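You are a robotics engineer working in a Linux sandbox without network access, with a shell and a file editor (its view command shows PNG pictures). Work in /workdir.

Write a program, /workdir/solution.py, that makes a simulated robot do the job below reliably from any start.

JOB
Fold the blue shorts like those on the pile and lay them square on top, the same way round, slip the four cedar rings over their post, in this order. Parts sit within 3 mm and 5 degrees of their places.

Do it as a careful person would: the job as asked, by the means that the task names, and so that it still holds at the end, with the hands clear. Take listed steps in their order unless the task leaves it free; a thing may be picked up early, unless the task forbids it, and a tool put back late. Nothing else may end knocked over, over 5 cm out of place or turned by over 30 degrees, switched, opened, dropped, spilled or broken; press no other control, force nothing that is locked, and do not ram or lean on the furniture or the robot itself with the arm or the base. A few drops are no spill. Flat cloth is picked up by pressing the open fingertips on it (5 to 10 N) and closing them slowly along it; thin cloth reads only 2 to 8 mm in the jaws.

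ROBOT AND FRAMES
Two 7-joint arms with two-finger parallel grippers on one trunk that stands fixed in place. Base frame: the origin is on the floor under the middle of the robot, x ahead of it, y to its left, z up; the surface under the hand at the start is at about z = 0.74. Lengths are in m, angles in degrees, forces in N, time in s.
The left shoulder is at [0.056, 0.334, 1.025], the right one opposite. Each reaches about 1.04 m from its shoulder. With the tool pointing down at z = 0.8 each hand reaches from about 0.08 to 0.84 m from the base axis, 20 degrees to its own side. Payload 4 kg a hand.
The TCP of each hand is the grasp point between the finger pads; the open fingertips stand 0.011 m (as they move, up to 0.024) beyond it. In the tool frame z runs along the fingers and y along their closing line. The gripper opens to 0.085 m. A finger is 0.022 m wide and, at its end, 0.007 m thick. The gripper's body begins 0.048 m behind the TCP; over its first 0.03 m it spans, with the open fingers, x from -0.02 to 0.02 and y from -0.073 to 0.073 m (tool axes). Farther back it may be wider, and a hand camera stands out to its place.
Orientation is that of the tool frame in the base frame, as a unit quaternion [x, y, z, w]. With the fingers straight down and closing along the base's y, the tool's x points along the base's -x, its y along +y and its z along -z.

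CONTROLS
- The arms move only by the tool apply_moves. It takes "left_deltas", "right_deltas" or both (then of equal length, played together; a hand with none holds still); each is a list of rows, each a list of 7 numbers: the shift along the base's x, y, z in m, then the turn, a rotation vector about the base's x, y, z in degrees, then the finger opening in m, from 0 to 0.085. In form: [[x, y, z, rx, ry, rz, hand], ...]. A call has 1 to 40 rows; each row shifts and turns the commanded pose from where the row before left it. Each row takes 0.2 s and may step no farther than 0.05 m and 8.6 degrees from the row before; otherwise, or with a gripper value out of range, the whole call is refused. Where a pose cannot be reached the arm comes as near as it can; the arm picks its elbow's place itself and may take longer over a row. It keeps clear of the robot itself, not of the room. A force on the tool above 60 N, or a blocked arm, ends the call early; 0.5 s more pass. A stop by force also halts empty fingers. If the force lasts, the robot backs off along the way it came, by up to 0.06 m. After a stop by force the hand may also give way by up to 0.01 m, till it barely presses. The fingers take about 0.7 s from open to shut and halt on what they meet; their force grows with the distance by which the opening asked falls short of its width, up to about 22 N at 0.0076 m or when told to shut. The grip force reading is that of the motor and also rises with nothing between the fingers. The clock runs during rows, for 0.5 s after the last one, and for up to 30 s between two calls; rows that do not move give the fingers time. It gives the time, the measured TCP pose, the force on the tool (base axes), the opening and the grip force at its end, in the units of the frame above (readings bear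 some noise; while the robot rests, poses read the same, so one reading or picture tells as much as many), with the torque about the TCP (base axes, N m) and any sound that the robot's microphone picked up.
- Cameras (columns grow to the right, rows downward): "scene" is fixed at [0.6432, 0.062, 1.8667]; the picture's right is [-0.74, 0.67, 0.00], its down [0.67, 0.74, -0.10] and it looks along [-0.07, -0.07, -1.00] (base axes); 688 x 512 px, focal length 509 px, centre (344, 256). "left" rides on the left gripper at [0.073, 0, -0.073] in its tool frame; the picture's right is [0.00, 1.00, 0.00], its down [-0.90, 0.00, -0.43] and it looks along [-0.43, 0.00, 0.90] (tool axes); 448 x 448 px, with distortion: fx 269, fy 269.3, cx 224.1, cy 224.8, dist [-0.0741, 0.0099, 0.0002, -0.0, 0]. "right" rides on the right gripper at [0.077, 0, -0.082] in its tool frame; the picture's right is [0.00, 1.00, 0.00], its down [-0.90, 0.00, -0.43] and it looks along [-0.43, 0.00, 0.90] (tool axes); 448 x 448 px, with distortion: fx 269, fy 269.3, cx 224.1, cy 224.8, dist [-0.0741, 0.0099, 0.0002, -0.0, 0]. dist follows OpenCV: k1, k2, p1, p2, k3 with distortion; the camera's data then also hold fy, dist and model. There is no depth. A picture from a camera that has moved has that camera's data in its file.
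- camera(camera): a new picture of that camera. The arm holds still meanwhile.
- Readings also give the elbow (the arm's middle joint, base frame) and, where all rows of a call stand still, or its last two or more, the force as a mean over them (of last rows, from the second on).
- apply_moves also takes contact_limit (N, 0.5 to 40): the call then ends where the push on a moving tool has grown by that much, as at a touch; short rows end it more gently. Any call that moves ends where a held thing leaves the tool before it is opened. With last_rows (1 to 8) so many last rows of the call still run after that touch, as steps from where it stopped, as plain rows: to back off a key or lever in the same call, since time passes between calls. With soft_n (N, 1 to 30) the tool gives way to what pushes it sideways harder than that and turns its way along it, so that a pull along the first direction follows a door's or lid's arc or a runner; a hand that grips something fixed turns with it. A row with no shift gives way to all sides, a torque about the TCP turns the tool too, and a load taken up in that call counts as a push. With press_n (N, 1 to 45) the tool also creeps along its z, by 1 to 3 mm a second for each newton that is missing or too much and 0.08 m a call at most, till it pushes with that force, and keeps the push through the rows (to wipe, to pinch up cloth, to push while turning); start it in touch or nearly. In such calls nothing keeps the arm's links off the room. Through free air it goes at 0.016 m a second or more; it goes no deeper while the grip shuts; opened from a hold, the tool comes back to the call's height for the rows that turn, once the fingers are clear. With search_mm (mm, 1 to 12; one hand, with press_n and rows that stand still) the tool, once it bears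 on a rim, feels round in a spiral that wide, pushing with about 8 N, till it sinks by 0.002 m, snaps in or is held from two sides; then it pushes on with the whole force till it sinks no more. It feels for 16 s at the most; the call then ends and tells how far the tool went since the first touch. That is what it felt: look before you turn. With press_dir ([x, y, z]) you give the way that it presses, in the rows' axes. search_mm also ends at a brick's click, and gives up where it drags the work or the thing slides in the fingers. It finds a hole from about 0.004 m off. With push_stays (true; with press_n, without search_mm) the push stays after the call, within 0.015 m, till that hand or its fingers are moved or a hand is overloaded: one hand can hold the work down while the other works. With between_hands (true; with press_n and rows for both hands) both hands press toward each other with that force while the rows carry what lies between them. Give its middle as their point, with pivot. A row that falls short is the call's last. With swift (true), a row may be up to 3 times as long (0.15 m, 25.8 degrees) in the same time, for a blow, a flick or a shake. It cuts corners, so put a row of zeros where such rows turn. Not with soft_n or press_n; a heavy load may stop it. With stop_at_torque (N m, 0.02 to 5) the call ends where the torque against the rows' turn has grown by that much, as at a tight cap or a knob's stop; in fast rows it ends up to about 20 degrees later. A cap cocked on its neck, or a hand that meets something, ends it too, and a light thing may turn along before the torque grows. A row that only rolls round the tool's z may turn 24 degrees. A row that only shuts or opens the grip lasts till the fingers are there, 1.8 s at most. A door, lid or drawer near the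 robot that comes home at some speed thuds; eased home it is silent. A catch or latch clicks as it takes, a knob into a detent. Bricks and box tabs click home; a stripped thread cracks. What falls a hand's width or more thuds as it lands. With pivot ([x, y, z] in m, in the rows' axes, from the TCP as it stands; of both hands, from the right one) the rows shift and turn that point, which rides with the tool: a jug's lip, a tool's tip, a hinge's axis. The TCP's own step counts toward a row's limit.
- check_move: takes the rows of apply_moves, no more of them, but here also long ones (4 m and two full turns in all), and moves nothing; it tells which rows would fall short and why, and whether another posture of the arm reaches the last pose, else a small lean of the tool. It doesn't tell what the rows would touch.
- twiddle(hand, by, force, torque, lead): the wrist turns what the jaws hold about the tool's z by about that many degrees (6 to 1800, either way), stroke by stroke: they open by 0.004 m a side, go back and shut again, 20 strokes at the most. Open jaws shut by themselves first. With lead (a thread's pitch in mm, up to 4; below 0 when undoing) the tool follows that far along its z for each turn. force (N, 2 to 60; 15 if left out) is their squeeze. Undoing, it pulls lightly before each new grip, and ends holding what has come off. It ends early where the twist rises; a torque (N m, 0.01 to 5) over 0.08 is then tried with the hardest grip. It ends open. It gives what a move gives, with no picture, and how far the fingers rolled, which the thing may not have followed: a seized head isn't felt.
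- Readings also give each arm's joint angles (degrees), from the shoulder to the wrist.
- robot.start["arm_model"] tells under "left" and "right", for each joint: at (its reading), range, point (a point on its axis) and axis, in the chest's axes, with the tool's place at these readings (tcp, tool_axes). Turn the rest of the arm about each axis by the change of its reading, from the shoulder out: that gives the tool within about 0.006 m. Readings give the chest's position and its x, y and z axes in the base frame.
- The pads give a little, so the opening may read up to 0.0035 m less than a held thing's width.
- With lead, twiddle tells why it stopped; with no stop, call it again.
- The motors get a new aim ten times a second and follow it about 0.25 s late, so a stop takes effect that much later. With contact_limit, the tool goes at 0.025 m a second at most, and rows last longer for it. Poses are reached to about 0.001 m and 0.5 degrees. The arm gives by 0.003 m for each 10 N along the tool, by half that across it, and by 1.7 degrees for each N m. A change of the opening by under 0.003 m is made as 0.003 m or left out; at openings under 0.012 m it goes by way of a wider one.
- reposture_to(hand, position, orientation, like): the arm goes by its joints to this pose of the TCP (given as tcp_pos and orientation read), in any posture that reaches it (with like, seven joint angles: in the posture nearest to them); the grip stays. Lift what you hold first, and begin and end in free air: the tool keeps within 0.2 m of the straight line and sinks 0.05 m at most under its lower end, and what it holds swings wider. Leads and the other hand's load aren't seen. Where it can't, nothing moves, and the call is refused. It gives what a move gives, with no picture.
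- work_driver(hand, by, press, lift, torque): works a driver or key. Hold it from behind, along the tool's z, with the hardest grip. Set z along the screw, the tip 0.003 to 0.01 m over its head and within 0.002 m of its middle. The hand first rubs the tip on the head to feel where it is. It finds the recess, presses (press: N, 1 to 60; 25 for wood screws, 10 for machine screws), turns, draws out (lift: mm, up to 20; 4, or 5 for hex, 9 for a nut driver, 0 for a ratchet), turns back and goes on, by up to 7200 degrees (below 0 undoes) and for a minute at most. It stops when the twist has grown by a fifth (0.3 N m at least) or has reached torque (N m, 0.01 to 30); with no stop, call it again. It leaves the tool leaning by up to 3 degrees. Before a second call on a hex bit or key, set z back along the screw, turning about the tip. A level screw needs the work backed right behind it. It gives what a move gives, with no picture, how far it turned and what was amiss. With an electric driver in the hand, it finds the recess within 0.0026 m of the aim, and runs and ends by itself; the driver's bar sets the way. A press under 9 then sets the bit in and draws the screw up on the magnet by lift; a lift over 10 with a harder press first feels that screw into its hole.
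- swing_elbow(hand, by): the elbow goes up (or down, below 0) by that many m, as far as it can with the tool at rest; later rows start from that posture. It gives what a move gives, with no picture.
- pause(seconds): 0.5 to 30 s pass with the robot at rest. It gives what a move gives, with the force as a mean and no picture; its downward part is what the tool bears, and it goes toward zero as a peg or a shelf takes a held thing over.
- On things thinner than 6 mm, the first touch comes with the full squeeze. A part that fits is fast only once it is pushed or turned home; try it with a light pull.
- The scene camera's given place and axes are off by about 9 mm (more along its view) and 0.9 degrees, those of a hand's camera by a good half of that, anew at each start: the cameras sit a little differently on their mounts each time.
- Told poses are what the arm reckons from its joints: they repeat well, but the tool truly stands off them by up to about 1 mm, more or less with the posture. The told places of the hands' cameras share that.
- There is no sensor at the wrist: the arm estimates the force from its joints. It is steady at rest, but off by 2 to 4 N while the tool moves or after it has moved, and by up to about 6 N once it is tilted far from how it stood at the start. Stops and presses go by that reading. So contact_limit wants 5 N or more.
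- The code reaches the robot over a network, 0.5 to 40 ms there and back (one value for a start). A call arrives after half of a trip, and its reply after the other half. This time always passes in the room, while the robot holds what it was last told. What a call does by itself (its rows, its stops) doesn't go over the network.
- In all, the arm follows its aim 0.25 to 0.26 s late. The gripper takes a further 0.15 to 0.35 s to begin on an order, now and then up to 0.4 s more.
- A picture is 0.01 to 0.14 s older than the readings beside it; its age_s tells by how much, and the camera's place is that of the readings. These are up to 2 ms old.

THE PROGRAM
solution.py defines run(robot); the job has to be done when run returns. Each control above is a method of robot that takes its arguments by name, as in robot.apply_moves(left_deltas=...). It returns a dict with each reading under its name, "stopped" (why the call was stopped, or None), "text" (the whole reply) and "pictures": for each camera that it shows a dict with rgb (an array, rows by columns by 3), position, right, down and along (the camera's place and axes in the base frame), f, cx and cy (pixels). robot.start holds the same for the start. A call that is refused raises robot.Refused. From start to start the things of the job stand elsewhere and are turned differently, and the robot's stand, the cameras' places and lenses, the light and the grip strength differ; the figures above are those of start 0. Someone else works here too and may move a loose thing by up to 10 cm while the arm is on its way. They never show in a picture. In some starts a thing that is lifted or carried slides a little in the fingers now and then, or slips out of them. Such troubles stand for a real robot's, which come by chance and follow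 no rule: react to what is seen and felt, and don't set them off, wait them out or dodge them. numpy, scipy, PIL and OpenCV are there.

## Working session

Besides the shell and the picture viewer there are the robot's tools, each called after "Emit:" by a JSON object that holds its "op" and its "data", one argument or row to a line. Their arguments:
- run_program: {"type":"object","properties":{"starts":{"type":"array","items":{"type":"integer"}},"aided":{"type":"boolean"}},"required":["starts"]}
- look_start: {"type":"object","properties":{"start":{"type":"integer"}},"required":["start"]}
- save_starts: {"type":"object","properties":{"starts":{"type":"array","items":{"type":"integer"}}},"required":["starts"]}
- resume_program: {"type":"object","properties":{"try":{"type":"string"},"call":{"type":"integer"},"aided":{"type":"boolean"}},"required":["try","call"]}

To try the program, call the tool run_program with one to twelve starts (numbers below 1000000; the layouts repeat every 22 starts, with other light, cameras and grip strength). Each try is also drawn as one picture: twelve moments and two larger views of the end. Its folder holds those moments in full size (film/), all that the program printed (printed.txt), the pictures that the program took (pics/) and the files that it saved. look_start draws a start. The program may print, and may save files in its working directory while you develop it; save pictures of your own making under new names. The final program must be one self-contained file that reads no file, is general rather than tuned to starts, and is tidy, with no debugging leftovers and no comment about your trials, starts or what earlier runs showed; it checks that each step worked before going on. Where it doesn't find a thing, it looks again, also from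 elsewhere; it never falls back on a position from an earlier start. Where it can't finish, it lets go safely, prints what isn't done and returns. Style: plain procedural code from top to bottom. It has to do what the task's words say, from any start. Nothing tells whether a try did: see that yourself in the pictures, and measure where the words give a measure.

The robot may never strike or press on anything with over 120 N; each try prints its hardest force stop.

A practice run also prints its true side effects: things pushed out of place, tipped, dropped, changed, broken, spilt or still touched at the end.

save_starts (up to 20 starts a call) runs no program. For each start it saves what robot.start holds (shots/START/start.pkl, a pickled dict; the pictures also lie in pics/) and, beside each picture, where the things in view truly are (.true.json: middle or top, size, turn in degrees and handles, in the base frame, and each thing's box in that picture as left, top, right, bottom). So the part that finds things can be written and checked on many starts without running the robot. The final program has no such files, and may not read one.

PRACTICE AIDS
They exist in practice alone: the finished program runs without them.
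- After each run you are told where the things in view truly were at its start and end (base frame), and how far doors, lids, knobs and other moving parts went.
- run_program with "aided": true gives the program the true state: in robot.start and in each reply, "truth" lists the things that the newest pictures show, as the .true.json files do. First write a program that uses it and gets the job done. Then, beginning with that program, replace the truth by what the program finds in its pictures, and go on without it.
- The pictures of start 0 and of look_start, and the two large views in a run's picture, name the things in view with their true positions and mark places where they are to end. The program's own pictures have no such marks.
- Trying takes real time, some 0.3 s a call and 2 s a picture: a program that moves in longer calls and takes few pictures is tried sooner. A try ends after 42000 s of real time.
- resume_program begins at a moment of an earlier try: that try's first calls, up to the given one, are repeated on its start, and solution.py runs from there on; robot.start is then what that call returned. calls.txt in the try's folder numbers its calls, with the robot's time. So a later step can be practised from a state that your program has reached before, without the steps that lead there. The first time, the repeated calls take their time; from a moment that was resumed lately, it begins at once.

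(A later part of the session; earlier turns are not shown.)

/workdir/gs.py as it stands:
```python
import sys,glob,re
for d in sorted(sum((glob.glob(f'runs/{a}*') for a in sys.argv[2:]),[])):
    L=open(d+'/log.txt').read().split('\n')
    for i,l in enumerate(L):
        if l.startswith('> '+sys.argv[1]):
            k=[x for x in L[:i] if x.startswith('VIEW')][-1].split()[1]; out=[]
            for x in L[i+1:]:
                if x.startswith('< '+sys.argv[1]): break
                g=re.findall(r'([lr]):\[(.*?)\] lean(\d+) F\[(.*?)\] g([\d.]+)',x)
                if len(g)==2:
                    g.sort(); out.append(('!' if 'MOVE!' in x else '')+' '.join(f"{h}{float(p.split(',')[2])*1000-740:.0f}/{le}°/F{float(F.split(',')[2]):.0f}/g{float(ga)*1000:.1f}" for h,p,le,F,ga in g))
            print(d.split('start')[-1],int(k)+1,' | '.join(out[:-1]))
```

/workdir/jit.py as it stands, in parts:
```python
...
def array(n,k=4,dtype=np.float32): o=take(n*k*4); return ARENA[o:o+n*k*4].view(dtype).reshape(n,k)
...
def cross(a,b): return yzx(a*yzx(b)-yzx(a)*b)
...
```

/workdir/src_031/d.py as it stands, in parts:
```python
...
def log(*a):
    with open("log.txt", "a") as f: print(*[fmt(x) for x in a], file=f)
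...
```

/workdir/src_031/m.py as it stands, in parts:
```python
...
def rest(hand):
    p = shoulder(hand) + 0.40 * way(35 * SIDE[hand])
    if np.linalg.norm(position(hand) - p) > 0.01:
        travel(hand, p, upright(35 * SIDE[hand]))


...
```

```bash
cd /workdir; export OMP_NUM_THREADS=1; for s in 6060 6070; do echo == $s; awk '/^< find_legs \[\[/{p=1} p' runs/031_start$s/log.txt | cut -c1-260 | head -32; grep BERTH runs/031_start$s/log.txt; done; python gs.py halve 031; cat tv.py
```

```text
== 6060
< find_legs [[0.654, -0.515, 0.745], [0.592, -0.465, 0.745]]
> halve real=1262 right <ways> [[0.684, -0.505, 0.745], [0.588, -0.433, 0.745]]
> slide real=1262 right [0.684, -0.505, 0.745] [0.658, -0.485, 0.745]
   move t=333.6 real=1267 r:[0.684, -0.505, 0.87] lean0 F[0.1, -2.1, 1.7] g0.0 
   move t=336.3 real=1295 r:[0.658, -0.485, 0.815] lean0 F[0.1, -1.3, 2.5] g0.0 
< slide None
> slide real=1295 right [0.588, -0.433, 0.745] [0.615, -0.453, 0.745]
   move t=337.7 real=1297 r:[0.658, -0.486, 0.901] lean0 F[0.8, -0.2, 3.2] g0.0851 
   move t=341.4 real=1300 r:[0.588, -0.433, 0.87] lean0 F[-0.9, -1.1, 3.1] g0.0 
   move t=344.0 real=1324 r:[0.614, -0.453, 0.815] lean0 F[0.3, -1.7, 1.8] g0.0 
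< slide None
   move t=345.4 real=1332 r:[0.615, -0.454, 0.901] lean0 F[-1.3, -2.3, 3.9] g0.0851 
   move t=355.4 real=1348 r:[0.641, -0.473, 0.754] lean0 F[-0.1, 0.4, 6.0] g0.0851 l:[0.865, -0.136, 0.758] lean42 F[-1.4, 2.0, 3.7] g0.0857 
   MOVE! t=358.3 real=1400 r:[0.643, -0.473, 0.77] lean1 F[1.1, -1.3, 6.8] g0.004 l:[0.843, -0.157, 0.769] lean44 F[0.0, 0.7, 2.2] g0.0025 ['stopped in row 5 (left hand): the held thing left the tool; the commanded pose is now the measured one']
   move t=359.1 real=1414 r:[0.643, -0.473, 0.77] lean0 F[2.3, -0.3, 14.0] g0.0036 l:[0.843, -0.157, 0.768] lean44 F[0.6, 1.8, 6.1] g0.0029 
< grip True
> tauten real=1414 0.15 0.445
   move t=360.2 real=1434 l:[0.838, -0.16, 0.896] lean43 F[0.3, 1.1, -2.2] g0.0025 r:[0.64, -0.47, 0.9] lean1 F[-0.3, -2.0, 1.3] g0.0036 
   move t=363.7 real=1479 l:[0.862, -0.129, 0.903] lean45 F[-3.1, -3.9, -2.6] g0.0025 r:[0.624, -0.501, 0.911] lean0 F[1.3, 3.5, 2.2] g0.0036 
< tauten 0.437
> lay real=1479 right [0.264, [0.597, -0.162, 0.74], [-0.707, 0.707, 0.0]] 0.437 {'right': 0.25, 'left': 0.19}
   move t=368.6 real=1532 l:[0.75, -0.005, 0.774] lean10 F[-1.6, -2.0, 0.5] g0.0025 r:[0.444, -0.318, 0.771] lean0 F[2.5, 2.4, 3.7] g0.0036 
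   move t=372.0 real=1558 l:[0.761, 0.044, 0.896] lean10 F[1.2, 2.1, 0.9] g0.0851 r:[0.393, -0.33, 0.898] lean0 F[0.0, -1.5, 1.9] g0.0851 
< lay True
< halve [0.707, 0.707, -0.0]
VIEW 8 pic 33 0.111 {'own_corners': [[0.513, -0.341, 0.741], [0.576, -0.497, 0.756], [0.85, -0.106, 0.767], [0.849, -0.054, 0.759]], 'neck': [0.74, 0.014, 0.762], 'top_z': 0.782, 'lies_open': 0.46}
< fit_shape [[0.557, -0.141, 0.74], [0.734, 0.68, 0.0], 0.029, 0.006]
< halved_neatly False
TIME
Traceback (most recent call last):
  File "solution.py", line 1996, in run
    try: _run(robot)
BERTH [0.432, -0.608, 0.74] 11.019 from [0.283, -0.992, 0.74] -48.981
== 6070
< find_legs [[0.636, -0.468, 0.745], [0.567, -0.392, 0.745]]
> halve real=1696 right <ways> [[0.667, -0.459, 0.745], [0.566, -0.36, 0.745]]
> slide real=1696 right [0.667, -0.459, 0.745] [0.636, -0.428, 0.745]
   move t=410.6 real=1699 r:[0.667, -0.459, 0.869] lean0 F[-0.3, 0.2, -0.3] g0.0 
   move t=413.1 real=1712 r:[0.635, -0.429, 0.815] lean0 F[-0.5, 0.3, -1.2] g0.0 
< slide None
> slide real=1712 right [0.566, -0.36, 0.745] [0.597, -0.391, 0.745]
   move t=414.1 real=1713 r:[0.636, -0.428, 0.901] lean0 F[-0.8, 0.8, -1.4] g0.072 
   move t=417.2 real=1715 r:[0.566, -0.36, 0.87] lean0 F[-0.4, -0.3, -0.6] g0.0 
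   move t=419.7 real=1727 r:[0.597, -0.39, 0.814] lean0 F[-1.2, 0.8, -1.6] g0.0 
< slide None
   move t=421.1 real=1728 r:[0.596, -0.39, 0.901] lean0 F[0.3, 0.3, -1.1] g0.0847 
   move t=429.6 real=1736 r:[0.621, -0.413, 0.754] lean0 F[0.4, 0.4, 1.6] g0.0852 l:[0.858, -0.101, 0.757] lean39 F[-1.2, 3.3, 5.9] g0.0852 
   move t=432.7 real=1775 r:[0.622, -0.414, 0.766] lean0 F[0.5, -0.2, 4.6] g0.0036 l:[0.832, -0.124, 0.767] lean40 F[-1.3, 1.1, 7.5] g0.0043 
< grip True
> tauten real=1775 0.15 0.445
   move t=434.9 real=1823 l:[0.829, -0.126, 0.899] lean39 F[-1.3, 1.0, 1.2] g0.0043 r:[0.622, -0.411, 0.906] lean0 F[-0.3, 0.1, -0.2] g0.0036 
   MOVE! t=437.4 real=1879 l:[0.842, -0.11, 0.9] lean42 F[-5.2, -1.0, -0.1] g0.0043 r:[0.607, -0.432, 0.909] lean0 F[1.8, 2.6, -1.4] g0.0036 ["stopped in row 10 (left hand): the force on the tool changed by as much as was asked; the commanded pose now lies on 
< tauten 0.393
> lay real=1879 right [0.343, [0.6, -0.165, 0.74], [-0.707, 0.707, 0.0]] 0.393 {'right': 0.25, 'left': 0.19}
   move t=442.3 real=1983 l:[0.738, -0.024, 0.775] lean11 F[-2.3, -5.5, 5.1] g0.0043 r:[0.462, -0.304, 0.771] lean0 F[3.3, 1.9, 0.0] g0.0036 
   move t=445.7 real=2037 l:[0.748, 0.026, 0.893] lean10 F[-0.7, 0.8, -0.6] g0.0852 r:[0.413, -0.317, 0.899] lean0 F[0.6, -0.4, -1.5] g0.0852 
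< lay True
< halve [0.707, 0.707, -0.0]
VIEW 12 pic 39 0.105 {'own_corners': [[0.536, -0.359, 0.745], [0.6, -0.457, 0.754], [0.858, -0.067, 0.775], [0.869, -0.04, 0.741]], 'neck': [0.747, 0.034, 0.768], 'top_z': 0.782, 'lies_open': 0.43}
< fit_shape [[0.572, -0.112, 0.74], [0.717, 0.697, 0.0], 0.023, 0.009]
< halved_neatly False
TIME
Traceback (most recent call last):
  File "solution.py", line 1996, in run
    try: _run(robot)
         ~~~~^^^^^^^
BERTH [0.434, -0.609, 0.74] 6.555 from [0.409, -0.807, 0.74] -45.945
6052 12 l13/0°/F5/g85.1 r17/46°/F4/g85.1 | l27/0°/F9/g6.5 r26/48°/F6/g9.5 | l166/0°/F-1/g4.0 r156/47°/F-2/g9.2 | !l168/0°/F-0/g4.0 r162/47°/F-1/g9.2 | l32/0°/F4/g4.0 r36/50°/F-1/g3.2
6053 11 l18/48°/F4/g85.2 r14/0°/F3/g85.2 | l27/50°/F7/g2.4 r27/0°/F6/g3.9 | l152/48°/F-2/g2.4 r163/1°/F-2/g3.9 | l164/49°/F-1/g2.4 r172/1°/F-2/g3.9 | l34/21°/F2/g2.4 r34/1°/F7/g3.9
6057 13 l13/0°/F5/g85.2 r17/42°/F7/g85.7 | !l27/0°/F4/g5.6 r27/44°/F3/g13.6 | l26/0°/F6/g3.6 r27/43°/F6/g5.6 | l166/0°/F-0/g3.6 r157/43°/F0/g5.6 | !l168/0°/F-0/g3.6 r164/43°/F3/g5.3 | l31/0°/F4/g3.6 r36/46°/F3/g4.4
6059 8 l13/0°/F4/g85.2 r17/38°/F6/g85.2 | l26/0°/F5/g3.9 r29/40°/F10/g2.4 | l166/0°/F-2/g3.9 r155/39°/F1/g2.4 | !l170/0°/F-1/g3.9 r163/41°/F-0/g2.4 | l34/0°/F4/g4.5 r35/50°/F1/g2.4
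6060 8 l18/42°/F4/g85.7 r14/0°/F6/g85.1 | !l29/44°/F2/g2.5 r30/1°/F7/g4.0 | l28/44°/F6/g2.9 r30/0°/F14/g3.6 | l156/43°/F-2/g2.5 r160/1°/F1/g3.6 | l163/45°/F-3/g2.5 r171/0°/F2/g3.6 | l34/10°/F0/g2.5 r31/0°/F4/g3.6
6061 7 l13/0°/F3/g85.1 r15/13°/F5/g85.6 | !l27/0°/F1/g3.5 r32/17°/F3/g2.4 | l27/0°/F6/g3.5 r31/17°/F12/g2.4 | l167/0°/F-2/g3.5 r158/18°/F-2/g2.4 | !l169/0°/F-0/g3.5 r169/20°/F-2/g2.4 | l36/0°/F8/g4.0 r36/48°/F1/g2.4
6069 7 l14/0°/F5/g85.2 r13/5°/F5/g85.6 | l27/0°/F6/g6.5 r26/13°/F6/g2.9 | l165/0°/F-1/g4.8 r162/14°/F2/g2.9 | !l169/0°/F-1/g4.8 r168/15°/F-1/g2.9 | l32/35°/F2/g4.3 r38/50°/F2/g2.9
6070 12 l17/39°/F6/g85.2 r14/0°/F2/g85.2 | l27/40°/F8/g4.3 r26/0°/F5/g3.6 | l159/39°/F1/g4.3 r166/0°/F-0/g3.6 | !l160/42°/F-0/g4.3 r169/0°/F-1/g3.6 | l35/11°/F5/g4.3 r31/0°/F0/g3.6
6074 8 l15/10°/F2/g85.1 r18/54°/F12/g85.1 | l28/10°/F4/g5.9 r27/55°/F14/g2.0 | l164/14°/F-4/g3.3 r149/55°/F2/g2.0 | l168/20°/F-3/g3.3 r162/55°/F3/g2.0 | l35/0°/F3/g3.3 r59/60°/F2/g2.0
6075 10 l18/51°/F6/g85.3 r13/0°/F3/g85.3 | l29/52°/F9/g4.9 r27/0°/F5/g3.5 | l148/50°/F-1/g4.9 r165/0°/F-2/g3.5 | !l155/51°/F1/g4.9 r168/0°/F-2/g3.5 | l34/7°/F7/g4.9 r32/0°/F-0/g3.5
# views in the table's frame, with grips (orange), releases of the lay before (green), the pile and the reach circles
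import sys,re,pickle,cv2,numpy as np
from fake import module
m=module(); run=sys.argv[1]; W=int(sys.argv[2]); N=int(sys.argv[3]); ims=[]
for st in sys.argv[4:]:
    st,a,b=st.split(':'); d=f'runs/{run}_start{st}'; L=open(d+'/log.txt').read(); m.now.update(pickle.load(open(d+'/world.pkl','rb'))); O,A=m.now['table']; Lf=m.leftward(A)
    for k in range(int(a),int(b)+1):
        z=np.load(f'{d}/v{k:02d}.npz'); P=m.grid(z['origin']+[.6,.6,0],.6,m.CELL); S=W/1.3
        M=np.array([[-Lf[1],-Lf[0],0],[-A[1],-A[0],0]])*m.CELL*S; px=lambda p:np.c_[(.6-(np.atleast_2d(p)-O)@Lf)*S,(.74-(np.atleast_2d(p)-O)@A)*S]; M[:,2]=px(P[0,0])[0]
        rgb=np.clip(z['rgb'].astype(float)*1.25,0,255).astype(np.uint8)[...,::-1]; im=cv2.warpAffine(cv2.GaussianBlur(rgb,(0,0),.5),M,(W,int(.9*S)))
        ip=lambda p:np.round(px(p)).astype(np.int32)
        cv2.polylines(im,[ip(np.array([m.on_table(0,-.8),m.on_table(0,.8),m.on_table(.72,.8),m.on_table(.72,-.8)]))],True,(0,0,255),1)
        for s in (1,-1): cv2.circle(im,tuple(ip(np.array([.057,.334*s,0]))[0].tolist()),int(.95*S),(200,200,200))
        pre=L[:L.index(f'VIEW {k} ')]; T=L[L.index(f'VIEW {k} '):].split('\nVIEW')[0]; op=re.findall(r'> (open_out|spread|halve|stack|take_up|fetch)',T)
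        g=T.split('< grip')[0].split('\n')[-2] if '< grip' in T else ''
        for p in re.findall(r'[lr]:(\[.*?\])',g): cv2.drawMarker(im,tuple(ip(np.array(eval(p)))[0].tolist()),(0,140,255),cv2.MARKER_TILTED_CROSS,10,2)
        last=pre.split('\nVIEW')[-1]
        if '< lay' in last:
            for p in re.findall(r'[lr]:(\[.*?\])',last.split('< lay')[0].split('\n')[-3]): cv2.circle(im,tuple(ip(np.array(eval(p)))[0].tolist()),4,(0,255,0),1)
            pl=eval(re.findall(r'> lay real=\d+ \w+ (\[.*?\]\])',last)[-1]); cv2.arrowedLine(im,*[tuple(ip(np.array(pl[1])-t*np.array(pl[2]))[0].tolist()) for t in (.44,0)],(0,255,0),1,tipLength=.05)
        cv2.putText(im,f"{st}.{k} {op[-1] if op else ''}",(2,12),0,.45,(0,255,255),1,cv2.LINE_AA); ims.append(im)
ims+=[ims[0]*0]*(-len(ims)%N); cv2.imwrite('v/a.png',np.vstack([np.hstack(ims[k:k+N]) for k in range(0,len(ims),N)]))
```

```bash
cd /workdir; cat src/l.py src/b.py
```

```text
# ---------------------------------------------------------------- planning two-handed moves

def on_berth(points, margin):
    return on_pile(points, margin, now["berth"])


def behind_trunk(hand, p):
    """How far points lie where the arm would have to reach through the robot's own trunk."""
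    d = p - shoulder(hand)
    return over(-0.27 * SIDE[hand] * d[..., 1], d[..., 0])


def strain(hand, p, closing=None):
    """How far points on the table are beyond the easy reach of fingers that close along a direction."""
    d = at(p - shoulder(hand))
    along = 0 if closing is None else dot(d, closing)
    across = np.sqrt(over(dot(d, d), along ** 2))
    return over(np.sqrt(along ** 2 + over(across, 0.26) ** 2 + 0.008), 0.70) + over(0.34, span(d, 0)) + behind_trunk(hand, p)


def least_lean(hand, p, closing=None):
    """The fingers' direction at points where the tool closes level along a direction and leans as little as it can."""
    d = p - shoulder(hand)
    aside = 0 * d if closing is None else dot(d, closing)[..., None] * closing
    far = np.linalg.norm(d - aside, axis=-1, keepdims=True)
    short = (dot(d, d)[..., None] + WRIST ** 2 - 0.72 ** 2) / (2 * WRIST * far)
    lean = np.clip(np.arcsin(np.clip(d[..., 2:] / far, -1, 1)) + np.arcsin(np.clip(short, -1, 1)), 0, 1.6)
    return np.sin(lean) * unit(at(d - aside)) - np.cos(lean) * UP


def crowding(places, fingers=None):
    """How much too close the arms come with the hands at these places and their fingers in these directions."""
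    limbs = []
    for hand in HANDS:
        tcp = places[hand] - shoulder(hand)
        wrist = tcp - WRIST * (fingers[hand] if fingers else least_lean(hand, places[hand]))
        elbow = elbow_for(wrist)
        points = [tcp + part * (wrist - tcp) for part in (0.12, 0.4, 0.7, 1)] + [(wrist + elbow) / 2, elbow, elbow / 2, 0 * elbow]
        limbs.append((shoulder(hand) + np.stack(points, -2)).astype(np.float32))
    radii = np.float32([0.075, 0.085] + [0.095] * 6)
    apart = np.linalg.norm(limbs[0][..., :, None, :] - limbs[1][..., None, :, :], axis=-1) - radii - radii[:, None]
    return over(0, apart.min((-1, -2))) + over(places["right"][..., 1], places["left"][..., 1])


def taking_cost(a, b):
    """The cost of taking the cloth at point a with the left hand and at b with the right one."""
    cost = 6 * crowding({"left": at(a, TABLE + 0.06), "right": at(b, TABLE + 0.06)})
    for hand, p in zip(HANDS, (a, b)):
        cost = cost + 8 * (strain(hand, p) + off_table(p, 0.03) + on_pile(p, 0.03)) + 0.4 * over(span(p, shoulder(hand)), 0.84)
    return cost


def plan_lay(lead, width, length, breadth, then):
    """The best way to lay down cloth that hangs from both hands, with lead on the left as they go forward.

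    Returns the cost, the point between the hands at the end, and the direction of travel. The cloth trails by length
    and reaches out by breadth to each side; then(point) prices what is to be done with it next.
    """
    depth, along, angle = np.meshgrid(np.arange(0.03, 0.6, 0.02), np.arange(-0.46, 0.6, 0.02), np.arange(0, 360, 7.5))
    place, forward = on_table(depth.ravel(), along.ravel()), way(angle.ravel())
    sides = {lead: width / 2, other(lead): -width / 2}

    def point(back, side, height=0.0):
        return place - back * forward + side * leftward(forward) + height * UP

    cost = 0
    for hand, side in sides.items():
        start, end = point(length, side), point(0, side)
        far, depth = span(start, shoulder(hand)), dot(start - now["table"][0], now["table"][1])
        cost += 8 * (strain(hand, end) + off_table(end, -0.07) + over(depth, 0.61) + over(0.36, far) + behind_trunk(hand, start))
        cost += 5 * over(far, 1.0) + 0.5 * over(span(point(length + 0.08, side), shoulder(hand)), 1.0)
        cost += 0.1 * over(span(end, shoulder(hand)), 0.7) + 0.5 * (off_table(end, 0.05) + on_berth(end, 0.06))
    for back in np.linspace(0, length, 4):
        for side, weight in ((-1, 0.3), (-0.65, 2), (0, 3), (0.65, 2), (1, 0.3)):
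            p = point(back, side * (width / 2 + (breadth - width / 2) * min(0.3 + 1.3 * back / length, 1)))
            cost += weight * off_table(p, 0.02) + 0.03 * off_table(p, 0.08) + (0.4 if side else 5) * on_berth(p, 0.06)
    for thing in now["things"]:
        cost += 3 * depth_in(thing["place"], place, forward, (-length - 0.1, 0.12), (-breadth - 0.07, breadth + 0.07))
    keep = np.argsort(cost)[:9000]
    place, forward, cost = place[keep], forward[keep], cost[keep]
    cost += then(point)
    for part in (0, 0.5, 1):
        cost += 1.5 * crowding({hand: point(part * length, side, part * length + 0.03) for hand, side in sides.items()})
    return cost.min(), place[cost.argmin()], forward[cost.argmin()]


def crossing_cost(left, right):
    """The cost of taking the halved shorts at both ends of their cross fold."""
    across = unit(right - left)
    places = {"left": at(left + 0.03 * across, TABLE + 0.03), "right": at(right - 0.04 * across, TABLE + 0.03)}
    fingers = {hand: unit(least_lean(hand, places[hand], across) + 0.15 * SIDE[hand] * across) for hand in HANDS}
    cost = 4 * crowding(places, fingers)
    for hand, p in places.items():
        roll, far = abs(wrap(heading(across) + 90 - outward(hand, p))), span(p, shoulder(hand))
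        cost += 8 * strain(hand, p - 0.05 * SIDE[hand] * across, across) + 0.4 * over(far, 0.72)
        cost += 0.002 * over(roll, 70)
    return cost


def plan_halving(lead):
    """Lay the shorts hanging from their middle line, hems in the lead hand, where they can be taken and put on the pile."""
    def then(point):
        rim = [point(*p) for p in ((0, -0.245), (0.18, -0.225), (0.24, 0.02), (0.245, 0.255), (0, 0.23), (0, 0))]
        return crossing_cost(point(0, 0.005), point(0.24, 0.03)) + sum(3 * (off_table(p, 0.02) + on_berth(p, 0.05)) for p in rim)

    return plan_lay(lead, 0.42, 0.25, 0.24, then)


def halving_cost(lead, middle, hems):
    """The cost of taking the flat shorts by the hems with the lead hand, and by the waist's middle with the other."""
    down = unit(hems - middle)
    places = {lead: at(hems, TABLE + 0.03), other(lead): at(middle + 0.03 * down, TABLE + 0.03)}
    closings = {lead: leftward(down), other(lead): down}
    cost = 4 * crowding(places, {hand: least_lean(hand, places[hand], closings[hand]) for hand in HANDS})
    return cost + sum(8 * strain(h, places[h], closings[h]) + 0.4 * over(span(places[h], shoulder(h)), 0.72) for h in HANDS)


def plan_spreading(lead, line=None):
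    """Lay the shorts hanging from their waist where they can be halved next. The hands' line now has this heading."""
    def then(point):
        cost = np.minimum(*(halving_cost(hand, point(-0.02, 0), point(0.42, 0)) + now["halving"][hand][0] for hand in HANDS))
        cost += 6 * (off_table(point(0, 0), 0.06) + off_table(point(0.45, 0), 0.09) + on_berth(point(0.45, 0), 0.1))
        return cost + (0 if line is None else 0.0006 * abs(wrap(heading(SIDE[lead] * (point(0, 1) - point(0, 0))) - line)))

    return plan_lay(lead, 0.30, 0.44, 0.29, then)


def plan_opening(lead, width, holder):
    """Lay the shorts hanging from two corners so that their waist can be taken and spread next.

    If they hang from a side seam, the waistband trails from the hand named as holder; else it lies aslant at the far end.
    """
    side = 1 if holder == lead else -1
    waist = ((0.335, side * (width / 2 + 0.03)), (0, side * width / 2))[::side] if holder else ((0.36, -0.02), (0.17, 0.23))

    def then(point):
        ends = [point(*end) for end in waist]
        return np.minimum(*(0.6 * taking_cost(*ends[::SIDE[hand]]) + now["spreading"][hand][0] for hand in HANDS))

    return plan_lay(lead, width, 0.42, max(0.23, width / 2 + 0.05), then)


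def plan_folding():
    """Plan where the shorts are halved and spread, for each hand as the lead. Returns the least cost."""
    now["halving"] = {hand: plan_halving(hand) for hand in HANDS}
    now["spreading"] = {hand: plan_spreading(hand) for hand in HANDS}
    return min(plan[0] for plan in now["spreading"].values())


def plan_unfolding():
    """Plan all lays, also those that come before the spreading: for each lead, and each hand at the waist."""
    plan_folding()
    now["openings"] = {(lead, holder): plan_opening(lead, 0.43, holder) for lead in HANDS for holder in (None, *HANDS)}


def part_way(pose, goal, part):
    """The pile's pose when it has gone this part of the way to a goal."""
    ahead = way(heading(pose[1]) + part * wrap(heading(goal[1]) - heading(pose[1])))
    middle = (1 - part) * placed(PILE_MIDDLE, *pose) + part * placed(PILE_MIDDLE, *goal)
    return middle - placed(PILE_MIDDLE, 0, ahead), ahead


def barred(goal):
    """Whether the shorts lie in the pile's way to a goal."""
    return np.any([on_pile(now["shorts"][::15, None], 0.03, part_way(now["pile"], goal, part)) for part in (0.5, 1)], (0, 1))


def stacking_cost(pose):
    """The cost of laying the shorts on the pile with both hands, if the pile lay so."""
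    cost = 0
    for hand, right in zip(HANDS, (0.06, 0.22)):
        start, end = placed((0.32, right), *pose), placed((0.015, right), *pose)
        cost += 8 * (strain(hand, end) + over(0.42, span(end, shoulder(hand))) + over(dot(start - now["table"][0], now["table"][1]), 0.61))
        cost += 8 * (over(span(start, shoulder(hand)), 1.0) + behind_trunk(hand, start))
        cost += 0.004 * over(abs(wrap(heading(pose[1]) - outward(hand, end))), 90)
    return cost


def choose_berth():
    """The pose for the pile in which both hands reach over it and there is room to fold the shorts beside it."""
    start, shifts = now["pile"], np.arange(-0.5, 0.5, 0.02)
    depth, along, roll = (values.ravel() for values in np.meshgrid(shifts, shifts, np.arange(-90, 91, 7.5)))
    middle, ahead = placed(PILE_MIDDLE, *start) + on_table(depth, along) - on_table(0, 0), way(heading(start[1]) + roll)
    goal, far = (middle - placed(PILE_MIDDLE, 0, ahead), ahead), np.hypot(depth, along)
    cost = stacking_cost(goal) + 0.1 * (far > 0.01) + 0.6 * far + 0.0025 * abs(roll) + 0.002 * over(abs(roll), 200 * far)
    cost += 8 * np.minimum(*(over(span(middle, shoulder(hand)), 0.88) for hand in HANDS))
    cost += sum(16 * off_table(placed(corner, *goal), 0.015) for corner in PILE[[0, 1, 7, 9]])
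    cost += 0.2 * barred(goal)
    options = []
    for lane in shifts[1::2]:
        k = np.argmin(cost + (abs(along - lane) > 0.001) * 9)
        if cost[k] < cost.min() + 0.5:
            now["berth"] = goal[0][k], goal[1][k]
            options.append((cost[k] + plan_folding(), now["berth"]))
    return min(options, key=lambda option: option[0])[1]


# ---------------------------------------------------------------- moving the pile

def look_at_pile(height=0.5):
    return look(placed(PILE_MIDDLE, *now["pile"]), height, now["height"], pile=True)


def find_pile(view):
    """Note where a view shows the pile, even if the shorts touch it. False if its outline does not fit."""
    if view:
        headings = heading(now["pile"][1]) + np.array([-20, 0, 20])
        origin, ahead, apart, _ = fit_shape(view, now["outline"], headings, placed(PILE_MIDDLE, *now["pile"]))
        if np.median(apart) < 0.008:
            now["pile"] = origin, ahead
            return True
    return False


def pile_offset(goal):
    """The shift of the pile's middle and the turn that lead to a goal."""
    return placed(PILE_MIDDLE, *goal) - placed(PILE_MIDDLE, *now["pile"]), wrap(heading(goal[1]) - heading(now["pile"][1]))


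def pile_error(goal):
    shift, roll = pile_offset(goal)
    return np.hypot(span(shift, 0), 0.003 * roll)


def drag(goal):
    """Press the open fingertips on the bare pile and draw it toward a pose."""
    shift, roll = pile_offset(goal)
    part = min(1, 30 / max(abs(roll), 1))
    start = at(placed(PILE_MIDDLE, *now["pile"]), TABLE + PILE_HEIGHT)
    hand = nearest(start, start + part * shift)
    closing = outward(hand, start + 0.3 * part * shift) + 90 - 0.3 * part * roll
    poses = []
    for k in np.linspace(0, part, 4):
        rotation = level(hand, start + k * shift + 0.03 * UP, way(closing + 1.2 * k * roll))
        poses.append((start + k * shift - tip_offset(rotation, 0.08), rotation, 0.08, 3))
    p, rotation = poses[0][:2]
    rest(other(hand))
    travel(hand, p + 0.1 * UP, reaching(hand, p + 0.1 * UP, rotation))
    go(hand, p + 0.015 * UP, rotation, 0.08)
    go(hand, p - 0.006 * UP, contact_limit=6)
    sunk = (position(hand) - p)[2] * UP
    move({hand: [(q + sunk, *others) for q, *others in poses[:1] + poses]}, step=0.015, press_n=26, press_dir=[0, 0, -1])
    rise(hand)
    now["pile"] = part_way(now["pile"], goal, part)
    return True


def prodding(hand, start, end, normal):
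    """A rotation in which the shut fingertips push the pile's side while the rest of the hand stays clear of it. Or None."""
    out = outward(hand, end)
    for lean in range(0, 65, 8):
        for skew in (0, -25, 25):
            for camera in (way(out), normal, -normal):
                rotation = frame(turn(way(out + skew - 90), lean).apply(-UP), camera)
                offset = tip_offset(rotation, 0)
                body = rotation.apply(hand_corners(0)[4:]) - offset
                if ((body[:, 2] > np.where(body @ normal > -0.005, 0.06, 0.004)).all() and abs(wrap(yaw_of(rotation) - out)) < 140
                        and all(slack(hand, p - offset, rotation) > 0 for p in (start, end))):
                    return rotation
    return None


def work_left(goal, shift, roll):
    """How much pushing these offsets from a goal need. What lies too far out is hard to bring back, and turning drives it out."""
    middle = placed(PILE_MIDDLE, *goal)
    arm = at(middle - shoulder(nearest(middle)))
    beyond = over(-dot(shift, unit(arm)) + 0.0006 * abs(roll) + 0.15 * abs(dot(shift, leftward(unit(arm)))), 0)
    return np.hypot(span(shift, 0), 0.003 * roll) + 2 * beyond * (span(arm, 0) > 0.64)


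def plan_pushes(goal):
    """Straight pushes on the pile's sides, the best first: the work left, start, end, the side's normal, the pile's new pose."""
    side, part, slant = (values.ravel() for values in np.meshgrid(range(4), np.linspace(0, 1, 11), (-20, -10, 0, 10, 20)))
    first, last = (placed(PILE_SIDES[side, k], *now["pile"]) for k in (0, 1))
    start, normal = first + part[:, None] * (last - first), -leftward(unit(last - first))
    along, arm = way(heading(normal) + slant), start - placed(PILE_MIDDLE, *now["pile"])
    shift, roll = pile_offset(goal)
    turned, slips, ends = 0 * part, 0 * part, []
    for length in np.arange(0.004, 0.17, 0.004):
        lever = span(arm, 0)[:, None] * way(heading(arm) + turned)
        spin = np.cross(lever, along)[:, 2] / (PILE_GYRATION ** 2 + dot(arm, arm))
        slips += 0.0002 * over(abs(wrap(heading(along - spin[:, None] * leftward(lever)) - heading(normal) - turned)), 25)
        turned = turned + np.degrees(0.004 * spin)
        moved = length * along + arm - span(arm, 0)[:, None] * way(heading(arm) + turned)
        work = np.maximum(*(work_left(goal, shift - k * moved, roll - k * turned) for k in (1, 1.15)))
        ends.append((work + slips + 0.1 * length, length + 0 * part, turned, *moved.T))
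    ends = np.array(ends)
    works, lengths, turned, *moved = ends[ends[:, 0].argmin(0), :, range(len(part))].T
    for k in np.argsort(works):
        ahead = way(heading(now["pile"][1]) + turned[k])
        origin = start[k] - arm[k] + np.transpose(moved)[k] - placed(PILE_MIDDLE, 0, ahead)
        yield works[k], start[k] - 0.035 * along[k], start[k] + (lengths[k] - 0.008) * along[k], normal[k], (origin, ahead)


def push(goal):
    """Give the pile the best push toward a pose that a hand can make."""
    obstacles = np.vstack([now["shorts"], *(thing["place"] for thing in now["things"])])
    for work, start, end, normal, pose in plan_pushes(goal):
        worthwhile = work < work_left(goal, *pile_offset(goal)) - 0.002 and (span(obstacles, start - 0.03 * normal) > 0.07).all()
        for hand in sorted(HANDS, key=lambda hand: span(end, shoulder(hand))) if worthwhile else []:
            rotation = prodding(hand, start, end, normal)
            if rotation is not None:
                start, end = (at(p, TABLE + 0.005) - tip_offset(rotation, 0) for p in (start, end))
                rest(other(hand))
                hover(hand, start, rotation)
                go(hand, start + 0.06 * UP, rotation, 0.0)
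                if move({hand: [(start, None, None, 2), (end, None, None, int(span(start, end) / 0.02) + 1)]}):
                    now["pile"] = pose
                back = position(hand) + 0.02 * unit(start - end)
                move({hand: [(back,), (back + 0.06 * UP, reaching(hand, back + 0.06 * UP, rotation))]})
                return True
    return False


def move_pile(goal, tolerance, bare):
    """Bring the pile to a pose, looking after each stroke.

    Pushing it from the side keeps its layers together. It is only drawn while it is bare, where no push would do.
    """
    for attempt in range(12):
        before, middle, shift = now["pile"], placed(PILE_MIDDLE, *now["pile"]), pile_offset(goal)[0]
        inward = span(middle, shoulder(nearest(middle))) - span(middle + shift, shoulder(nearest(middle)))
        strokes = [drag] if bare and inward > 0.06 else [push] + [drag] * int(bare and pile_error(goal) > 0.04)
        if pile_error(goal) < tolerance or not any(stroke(goal) for stroke in strokes):
            break
        if not any(find_pile(look_at_pile(height)) for height in (0.5, 0.58)) or pile_error(before) < 0.002:
            break
    return pile_error(goal) < 0.045
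```

```bash
cd /workdir; export OMP_NUM_THREADS=1; cat > hq.py <<'E'
import sys,re,glob,numpy as np
UP=np.array([0,0,1.]); R=[]
for d in sorted(sum((glob.glob(f'runs/{a}*') for a in sys.argv[1:]),[])):
    try: L=open(d+'/log.txt').read().split('\n')
    except: continue
    for i,l in enumerate(L):
        if l.startswith('> halve '):
            tips=np.array(eval(l[l.index('[['):])); rest=L[i:i+45]
            k=next((j for j,x in enumerate(rest) if x.startswith('< halve ')),None)
            if k is None: continue
            if 'None' in rest[k]: R.append((np.linalg.norm(tips[0]-tips[1]),d[5:8],d.split('start')[-1],l.split()[3][0],'miss')); continue
            V=next((x for x in rest[k:] if x.startswith('VIEW')),None); F=next((x for x in rest[k:] if x.startswith('< fit_shape')),None); N=next((x for x in rest[k:] if x.startswith('< halved_neatly')),'')
            if not V or not F: continue
            t=eval(V[V.index('{'):]); o,a=[np.array(eval(x)) for x in re.findall(r'\[[^\[]*?\]',F)[:2]]
            e=''
            if t['own_corners']:
                c=np.round(1000*(np.array(t['own_corners'])-o)@np.c_[a,-np.cross(UP,a)]).astype(int); e=f'hem {c[:2,1].tolist()} {c[:2,0].tolist()} waist {c[2:,1].tolist()} {c[2:,0].tolist()}'
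            T=[x for x in rest[:k] if x.startswith('< tauten')][0].split()[-1]
            g=[x for x in rest[:k] if ' l:' in x and ' r:' in x][-3]; g=dict(re.findall(r'([lr]):\[.*?g(0\.\d+)',g)); h=l.split()[3][0]
            R.append((np.linalg.norm(tips[0]-tips[1]),d[5:8],d.split('start')[-1]+':'+V.split()[1],h,N[16:17],T,f"g{1000*float(g[h]):.1f}",e))
for r in sorted(R): print(f'{1000*r[0]:.0f}',*r[1:])
E
python hq.py 029 030 031 026
```

```text
69 026 5004:8 r  0.395 g4.4 
70 030 6016:9 r T 0.365 g4.7 hem [258, 272] [-214, -222] waist [175, 107] [234, 225]
72 030 6031:10 r T 0.376 g2.3 hem [160, 263] [-196, -213] waist [172, 119] [224, 234]
75 030 6009:10 r F 0.4 g3.6 hem [209, 264] [-227, -188] waist [211, 143] [218, 208]
78 026 5002:8 l  0.398 g4.2 
80 030 6026:10 r T 0.369 g4.1 hem [260, 285] [-225, -206] waist [142, 133] [233, 239]
83 031 6057:13 l T 0.386 g3.6 hem [264, 272] [-207, -197] waist [205, 118] [236, 240]
85 031 6069:7 l T 0.424 g4.8 hem [279, 254] [-221, -193] waist [179, 165] [237, 241]
85 029 5031:7 l T 0.434 g4.4 hem [245, 287] [-234, -199] waist [178, 178] [255, 228]
87 026 5009:7 l  0.436 g4.8 
91 029 5032:6 l T 0.413 g4.3 hem [269, 278] [-218, -214] waist [192, 158] [236, 245]
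96 026 5010:6 l  0.399 g3.6 
98 026 5006:7 l  0.42 g2.9 
98 031 6075:10 r F 0.385 g3.5 hem [259, 271] [-223, -173] waist [134, 158] [248, 231]
100 026 5000:8 l  0.432 g4.0 
100 026 5005:7 l  0.407 g3.6 
102 031 6059:8 l T 0.42 g3.9 hem [270, 282] [-222, -212] waist [172, 179] [249, 246]
102 026 5002:16 r  0.401 g4.2 
104 029 5033:7 l T 0.422 g3.5 hem [268, 282] [-226, -207] waist [188, 162] [246, 245]
106 026 5011:7 l  0.401 g4.8 
107 029 5024:8 l T 0.427 g4.0 hem [272, 299] [-223, -200] waist [162, 166] [236, 247]
107 031 6061:7 l T 0.423 g3.5 hem [270, 276] [-225, -210] waist [191, 169] [247, 241]
109 029 5027:7 l T 0.422 g3.5 hem [269, 280] [-224, -206] waist [191, 158] [247, 243]
109 031 6053:11 r T 0.434 g3.9 hem [273, 281] [-227, -204] waist [173, 155] [256, 236]
109 030 6031:18 r F 0.391 g4.9 hem [273, 263] [-149, -229] waist [193, 96] [226, 248]
113 026 5008:16 l  0.408 g3.4 
113 029 5028:7 l T 0.428 g4.4 hem [271, 267] [-221, -212] waist [173, 163] [226, 243]
114 026 5001:8 l  0.409 g2.3 
114 030 6008:8 l F 0.436 g4.8 hem [255, 261] [-204, -229] waist [212, 166] [220, 236]
114 026 5003:8 l  0.427 g4.3 
115 030 6035:9 l T 0.439 g4.8 hem [241, 266] [-221, -219] waist [194, 166] [245, 231]
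115 030 6013:9 l F 0.438 g4.4 hem [206, 276] [-227, -207] waist [218, 164] [232, 225]
115 029 5024:15 l T 0.399 g3.2 hem [292, 279] [-232, -203] waist [131, 181] [242, 226]
115 029 5034:7 l T 0.425 g3.5 hem [269, 289] [-223, -212] waist [198, 165] [242, 244]
116 030 6038:9 r T 0.434 g3.5 hem [268, 276] [-224, -215] waist [175, 150] [236, 236]
116 026 5005:14 l  0.406 g4.0 
117 030 6013 l miss
118 026 5007:19 l  0.404 g4.0 
118 030 6020:12 l T 0.373 g4.0 hem [256, 275] [-188, -240] waist [196, 124] [232, 245]
120 031 6060:8 r F 0.437 g3.6 hem [117, 274] [-168, -228] waist [174, 135] [239, 273]
121 031 6074:8 l T 0.437 g3.3 hem [260, 272] [-218, -215] waist [170, 179] [251, 236]
122 029 5029 l miss
124 026 5001:15 l  0.407 g5.2 
127 030 6019:17 l T 0.397 g3.6 hem [245, 288] [-208, -199] waist [145, 172] [241, 236]
130 030 6030:8 l F 0.427 g7.2 hem [193, 267] [-213, -226] waist [221, 165] [211, 228]
130 029 5026:11 r T 0.438 g3.7 hem [261, 279] [-221, -202] waist [165, 176] [244, 237]
130 031 6052:12 l F 0.406 g4.0 hem [277, 276] [-193, -220] waist [178, 179] [230, 219]
132 029 5025:7 l T 0.418 g4.1 hem [251, 280] [-221, -219] waist [216, 168] [208, 203]
134 029 5035:14 l T 0.386 g3.6 hem [282, 190] [-229, -220] waist [102, 193] [233, 236]
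135 029 5029:20 l F 0.388 g2.1 hem [31, 280] [-38, -181] waist [140, 70] [214, 201]
136 029 5030:14 l T 0.405 g4.8 hem [266, 281] [-224, -219] waist [202, 170] [251, 237]
139 029 5035:9 l F 0.384 g3.6 hem [255, 281] [-205, -222] waist [189, 114] [239, 241]
140 030 6008:16 l T 0.433 g4.0 hem [261, 281] [-204, -227] waist [211, 148] [233, 255]
141 031 6070:12 r F 0.393 g3.6 hem [152, 267] [-198, -220] waist [167, 155] [236, 263]
```

```bash
cd /workdir; export OMP_NUM_THREADS=1; python tv.py 031 620 2 6060:7:8 6070:11:12; for s in 6060 6070; do grep "^PILE " runs/031_start$s/log.txt | tail -1; done
```

```text
PILE [0.428, -0.632, 0.74] 10.807 guess [0.427, -0.621, 0.74] 8.938
PILE [0.424, -0.6, 0.74] 6.579 guess [0.43, -0.595, 0.74] 4.525
```

View /workdir/v/a.png

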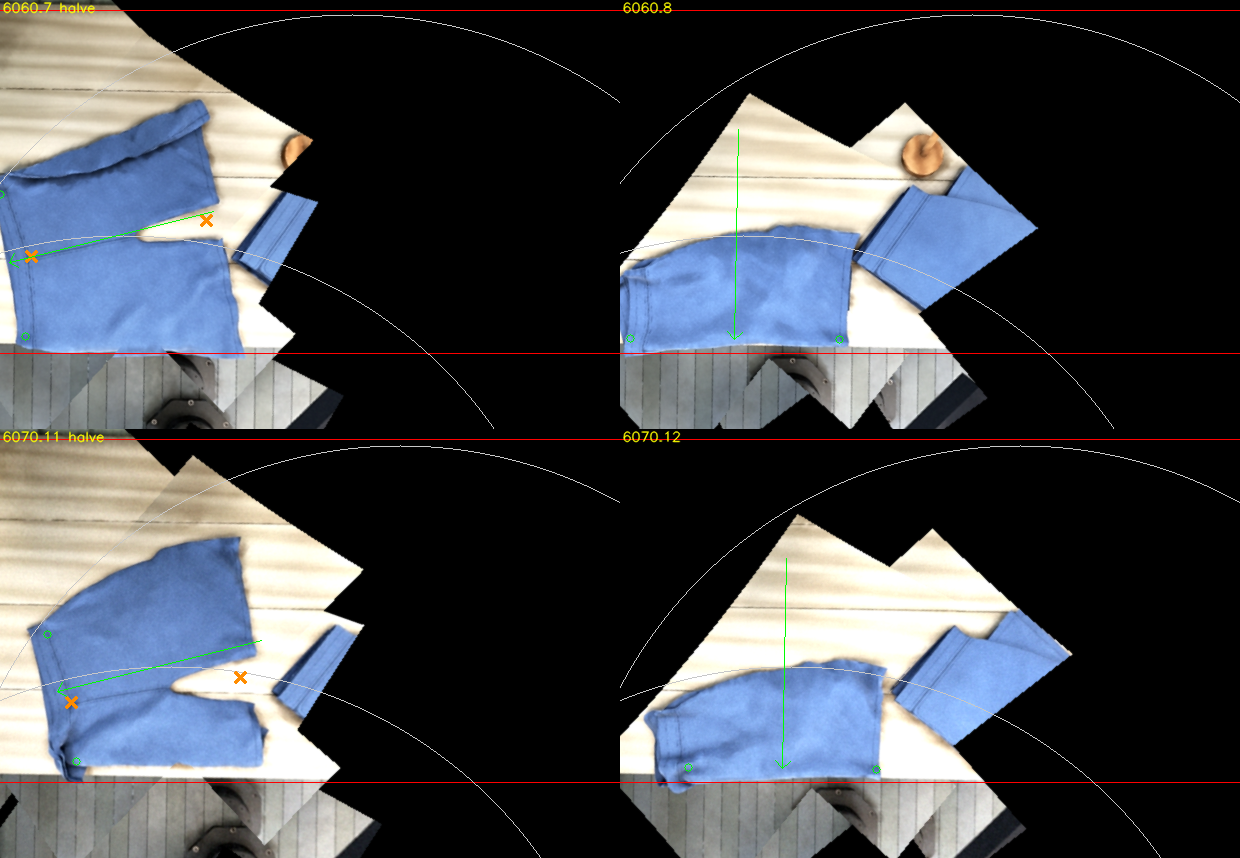

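```bash
cd /workdir; export OMP_NUM_THREADS=1; cat fake.py | head -40; cat plans4.py | head -40; sed -n '/^def make_room/,/^def return_post/p' src/r.py
```

```text
# dry run with a kinematic stand-in, to catch Python errors before a long batch
import sys,os,pickle,json,glob,importlib.util,numpy as np,copy
from scipy.spatial.transform import Rotation as Rot
class Fake:
    class Refused(Exception): pass
    def __init__(s,st,truth=None):
        s.start=pickle.load(open(f'/workdir/shots/{st}/start.pkl','rb')); s.r={k:v for k,v in s.start.items() if k!='pictures'}; s.truth=truth; s.r['pictures']={}; s.r['text']=''
    def apply_moves(s,left_deltas=None,right_deltas=None,swift=False,**kw):
        s.r=dict(s.r)
        if left_deltas and right_deltas: assert len(left_deltas)==len(right_deltas)
        for h,D in (('left',left_deltas),('right',right_deltas)):
            if not D: continue
            assert 1<=len(D)<=40
            for d in D:
                assert len(d)==7 and np.isfinite(d).all() and 0<=d[6]<=.085,d
                assert np.linalg.norm(d[:3])<=(.15 if swift else .05)+1e-9,d
                assert np.linalg.norm(d[3:6])<=(25.8 if swift else 8.6),d
                s.r[h+'_tcp_pos']=list(np.array(s.r[h+'_tcp_pos'])+d[:3]); s.r[h+'_orientation']=list((Rot.from_rotvec(d[3:6],degrees=True)*Rot.from_quat(s.r[h+'_orientation'])).as_quat()); s.r[h+'_finger_gap']=max(d[6],.008)
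            n=len(D)
        s.r['time_s']=round(s.r['time_s']+.5+.2*n,1); return s.r
    def reposture_to(s,hand,position,orientation,like=None):
        s.r=dict(s.r); s.r[hand+'_tcp_pos']=position; s.r[hand+'_orientation']=orientation; s.r['time_s']+=3; return s.r
    def pause(s,seconds): return s.r
    def camera(s,camera): return {**s.r,'pictures':{camera:s.start['pictures'][camera]},'truth':s.truth() if callable(s.truth) else s.truth}
def module():
    sp=importlib.util.spec_from_file_location('s',os.environ.get('SOL','/workdir/solution.py')); m=importlib.util.module_from_spec(sp); sp.loader.exec_module(m); return m
def truth0(st): return [t for f in sorted(glob.glob(f'/workdir/shots/{st}/pics/*.true.json')) for t in json.load(open(f))['things']]
if __name__=='__main__':
    for k in map(int,sys.argv[1:]):
        d=f'/tmp/x_start{k}'; os.system(f'rm -rf {d}'); os.makedirs(d); os.chdir(d)
        module().run(Fake(k%22,truth0(k%22)))
from plans3 import *
def job(st):
    m,heap=setup(st); berth(m,st,heap); t=time.time(); m.plan_unfolding(); t=time.time()-t; ims=[]; out=[f'{st} cpu{t:.0f} sp '+' '.join(f'{p[0]:.2f}' for p in m.now['spreading'].values())]
    for (L,holder),(c,p,f) in m.now['openings'].items():
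        im=np.full((200,250,3),255,np.uint8); S=140; a0=TAB[st][0]
        px=lambda P: np.round(np.c_[125+a0-np.atleast_2d(P)[:,1]*S,190-np.atleast_2d(P)[:,0]*S]).astype(np.int32)
        def poly(P,c,w=1): cv2.polylines(im,[px(P)],True,c,w,cv2.LINE_AA)
        poly(np.array([m.on_table(u,v) for u,v in ((0,-.8),(0,.8),(.72,.8),(.72,-.8))]),(0,0,0)); poly(m.placed(m.PILE,*m.now['pile']),(255,150,0))
        for h in m.HANDS: cv2.circle(im,tuple(px(m.shoulder(h))[0]),int(.95*S),(200,200,200)); cv2.circle(im,tuple(px(m.shoulder(h))[0]),3,(0,0,0),-1)
        s=1 if holder==L else -1; pt=lambda b,x:p-b*f+x*m.leftward(f)
        W=[pt(*e) for e in (((.335,s*.245),(0,s*.215))[::s] if holder else ((.36,-.02),(.17,.23)))]
        poly(np.array([pt(0,.215),pt(0,-.215)]+([pt(.5,-.1*s),pt(.335,s*.245)][::s] if holder else [pt(.36,-.02),pt(.17,.23)])),(200,0,200)); poly(np.array(W),(0,0,255),2)
        ok=[h[0] for h in m.HANDS if m.pinches(W[::m.SIDE[h]],[m.unit(W[0]-W[1])]*2,.04)]
        cv2.putText(im,f"{st} {L} W:{holder} {c:.2f} {''.join(ok)}",(3,12),0,.42,(0,0,0)); ims.append(im)
    return ims,out
if __name__=='__main__':
  with Pool(2) as p: R=p.map(job,map(int,sys.argv[1:]),1)
  ims=sum((r[0] for r in R),[]); print(*sum((r[1] for r in R),[]),sep='\n')
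  cv2.imwrite('v/a.png',np.vstack([np.hstack(ims[k:k+6]) for k in range(0,len(ims),6)]))
def make_room():
    """Plan the work as if the table were clear, and put the post and the rings out of its way."""
    things = now["things"]
    now.update(home=every("post")[0]["place"], parked=False, things=[])
    now["berth"] = choose_berth()
    plan_unfolding()
    now["things"] = things
    for attempt in range(12):
        for thing in now["things"]:
            hand, goal = free_spot(thing, in_the_way)
            if in_the_way(thing["place"]) > in_the_way(goal) + 0.04:
                shift(hand, thing, goal)
                break


def covered(place):
    """Whether the shorts were left on the table, on or right beside a place."""
    rim = now["shorts"][:, :2].astype(np.float32)
    return len(rim) > 0 and cv2.pointPolygonTest(rim, tuple(float(v) for v in place[:2]), True) > -POST_RADIUS


def return_post():
```

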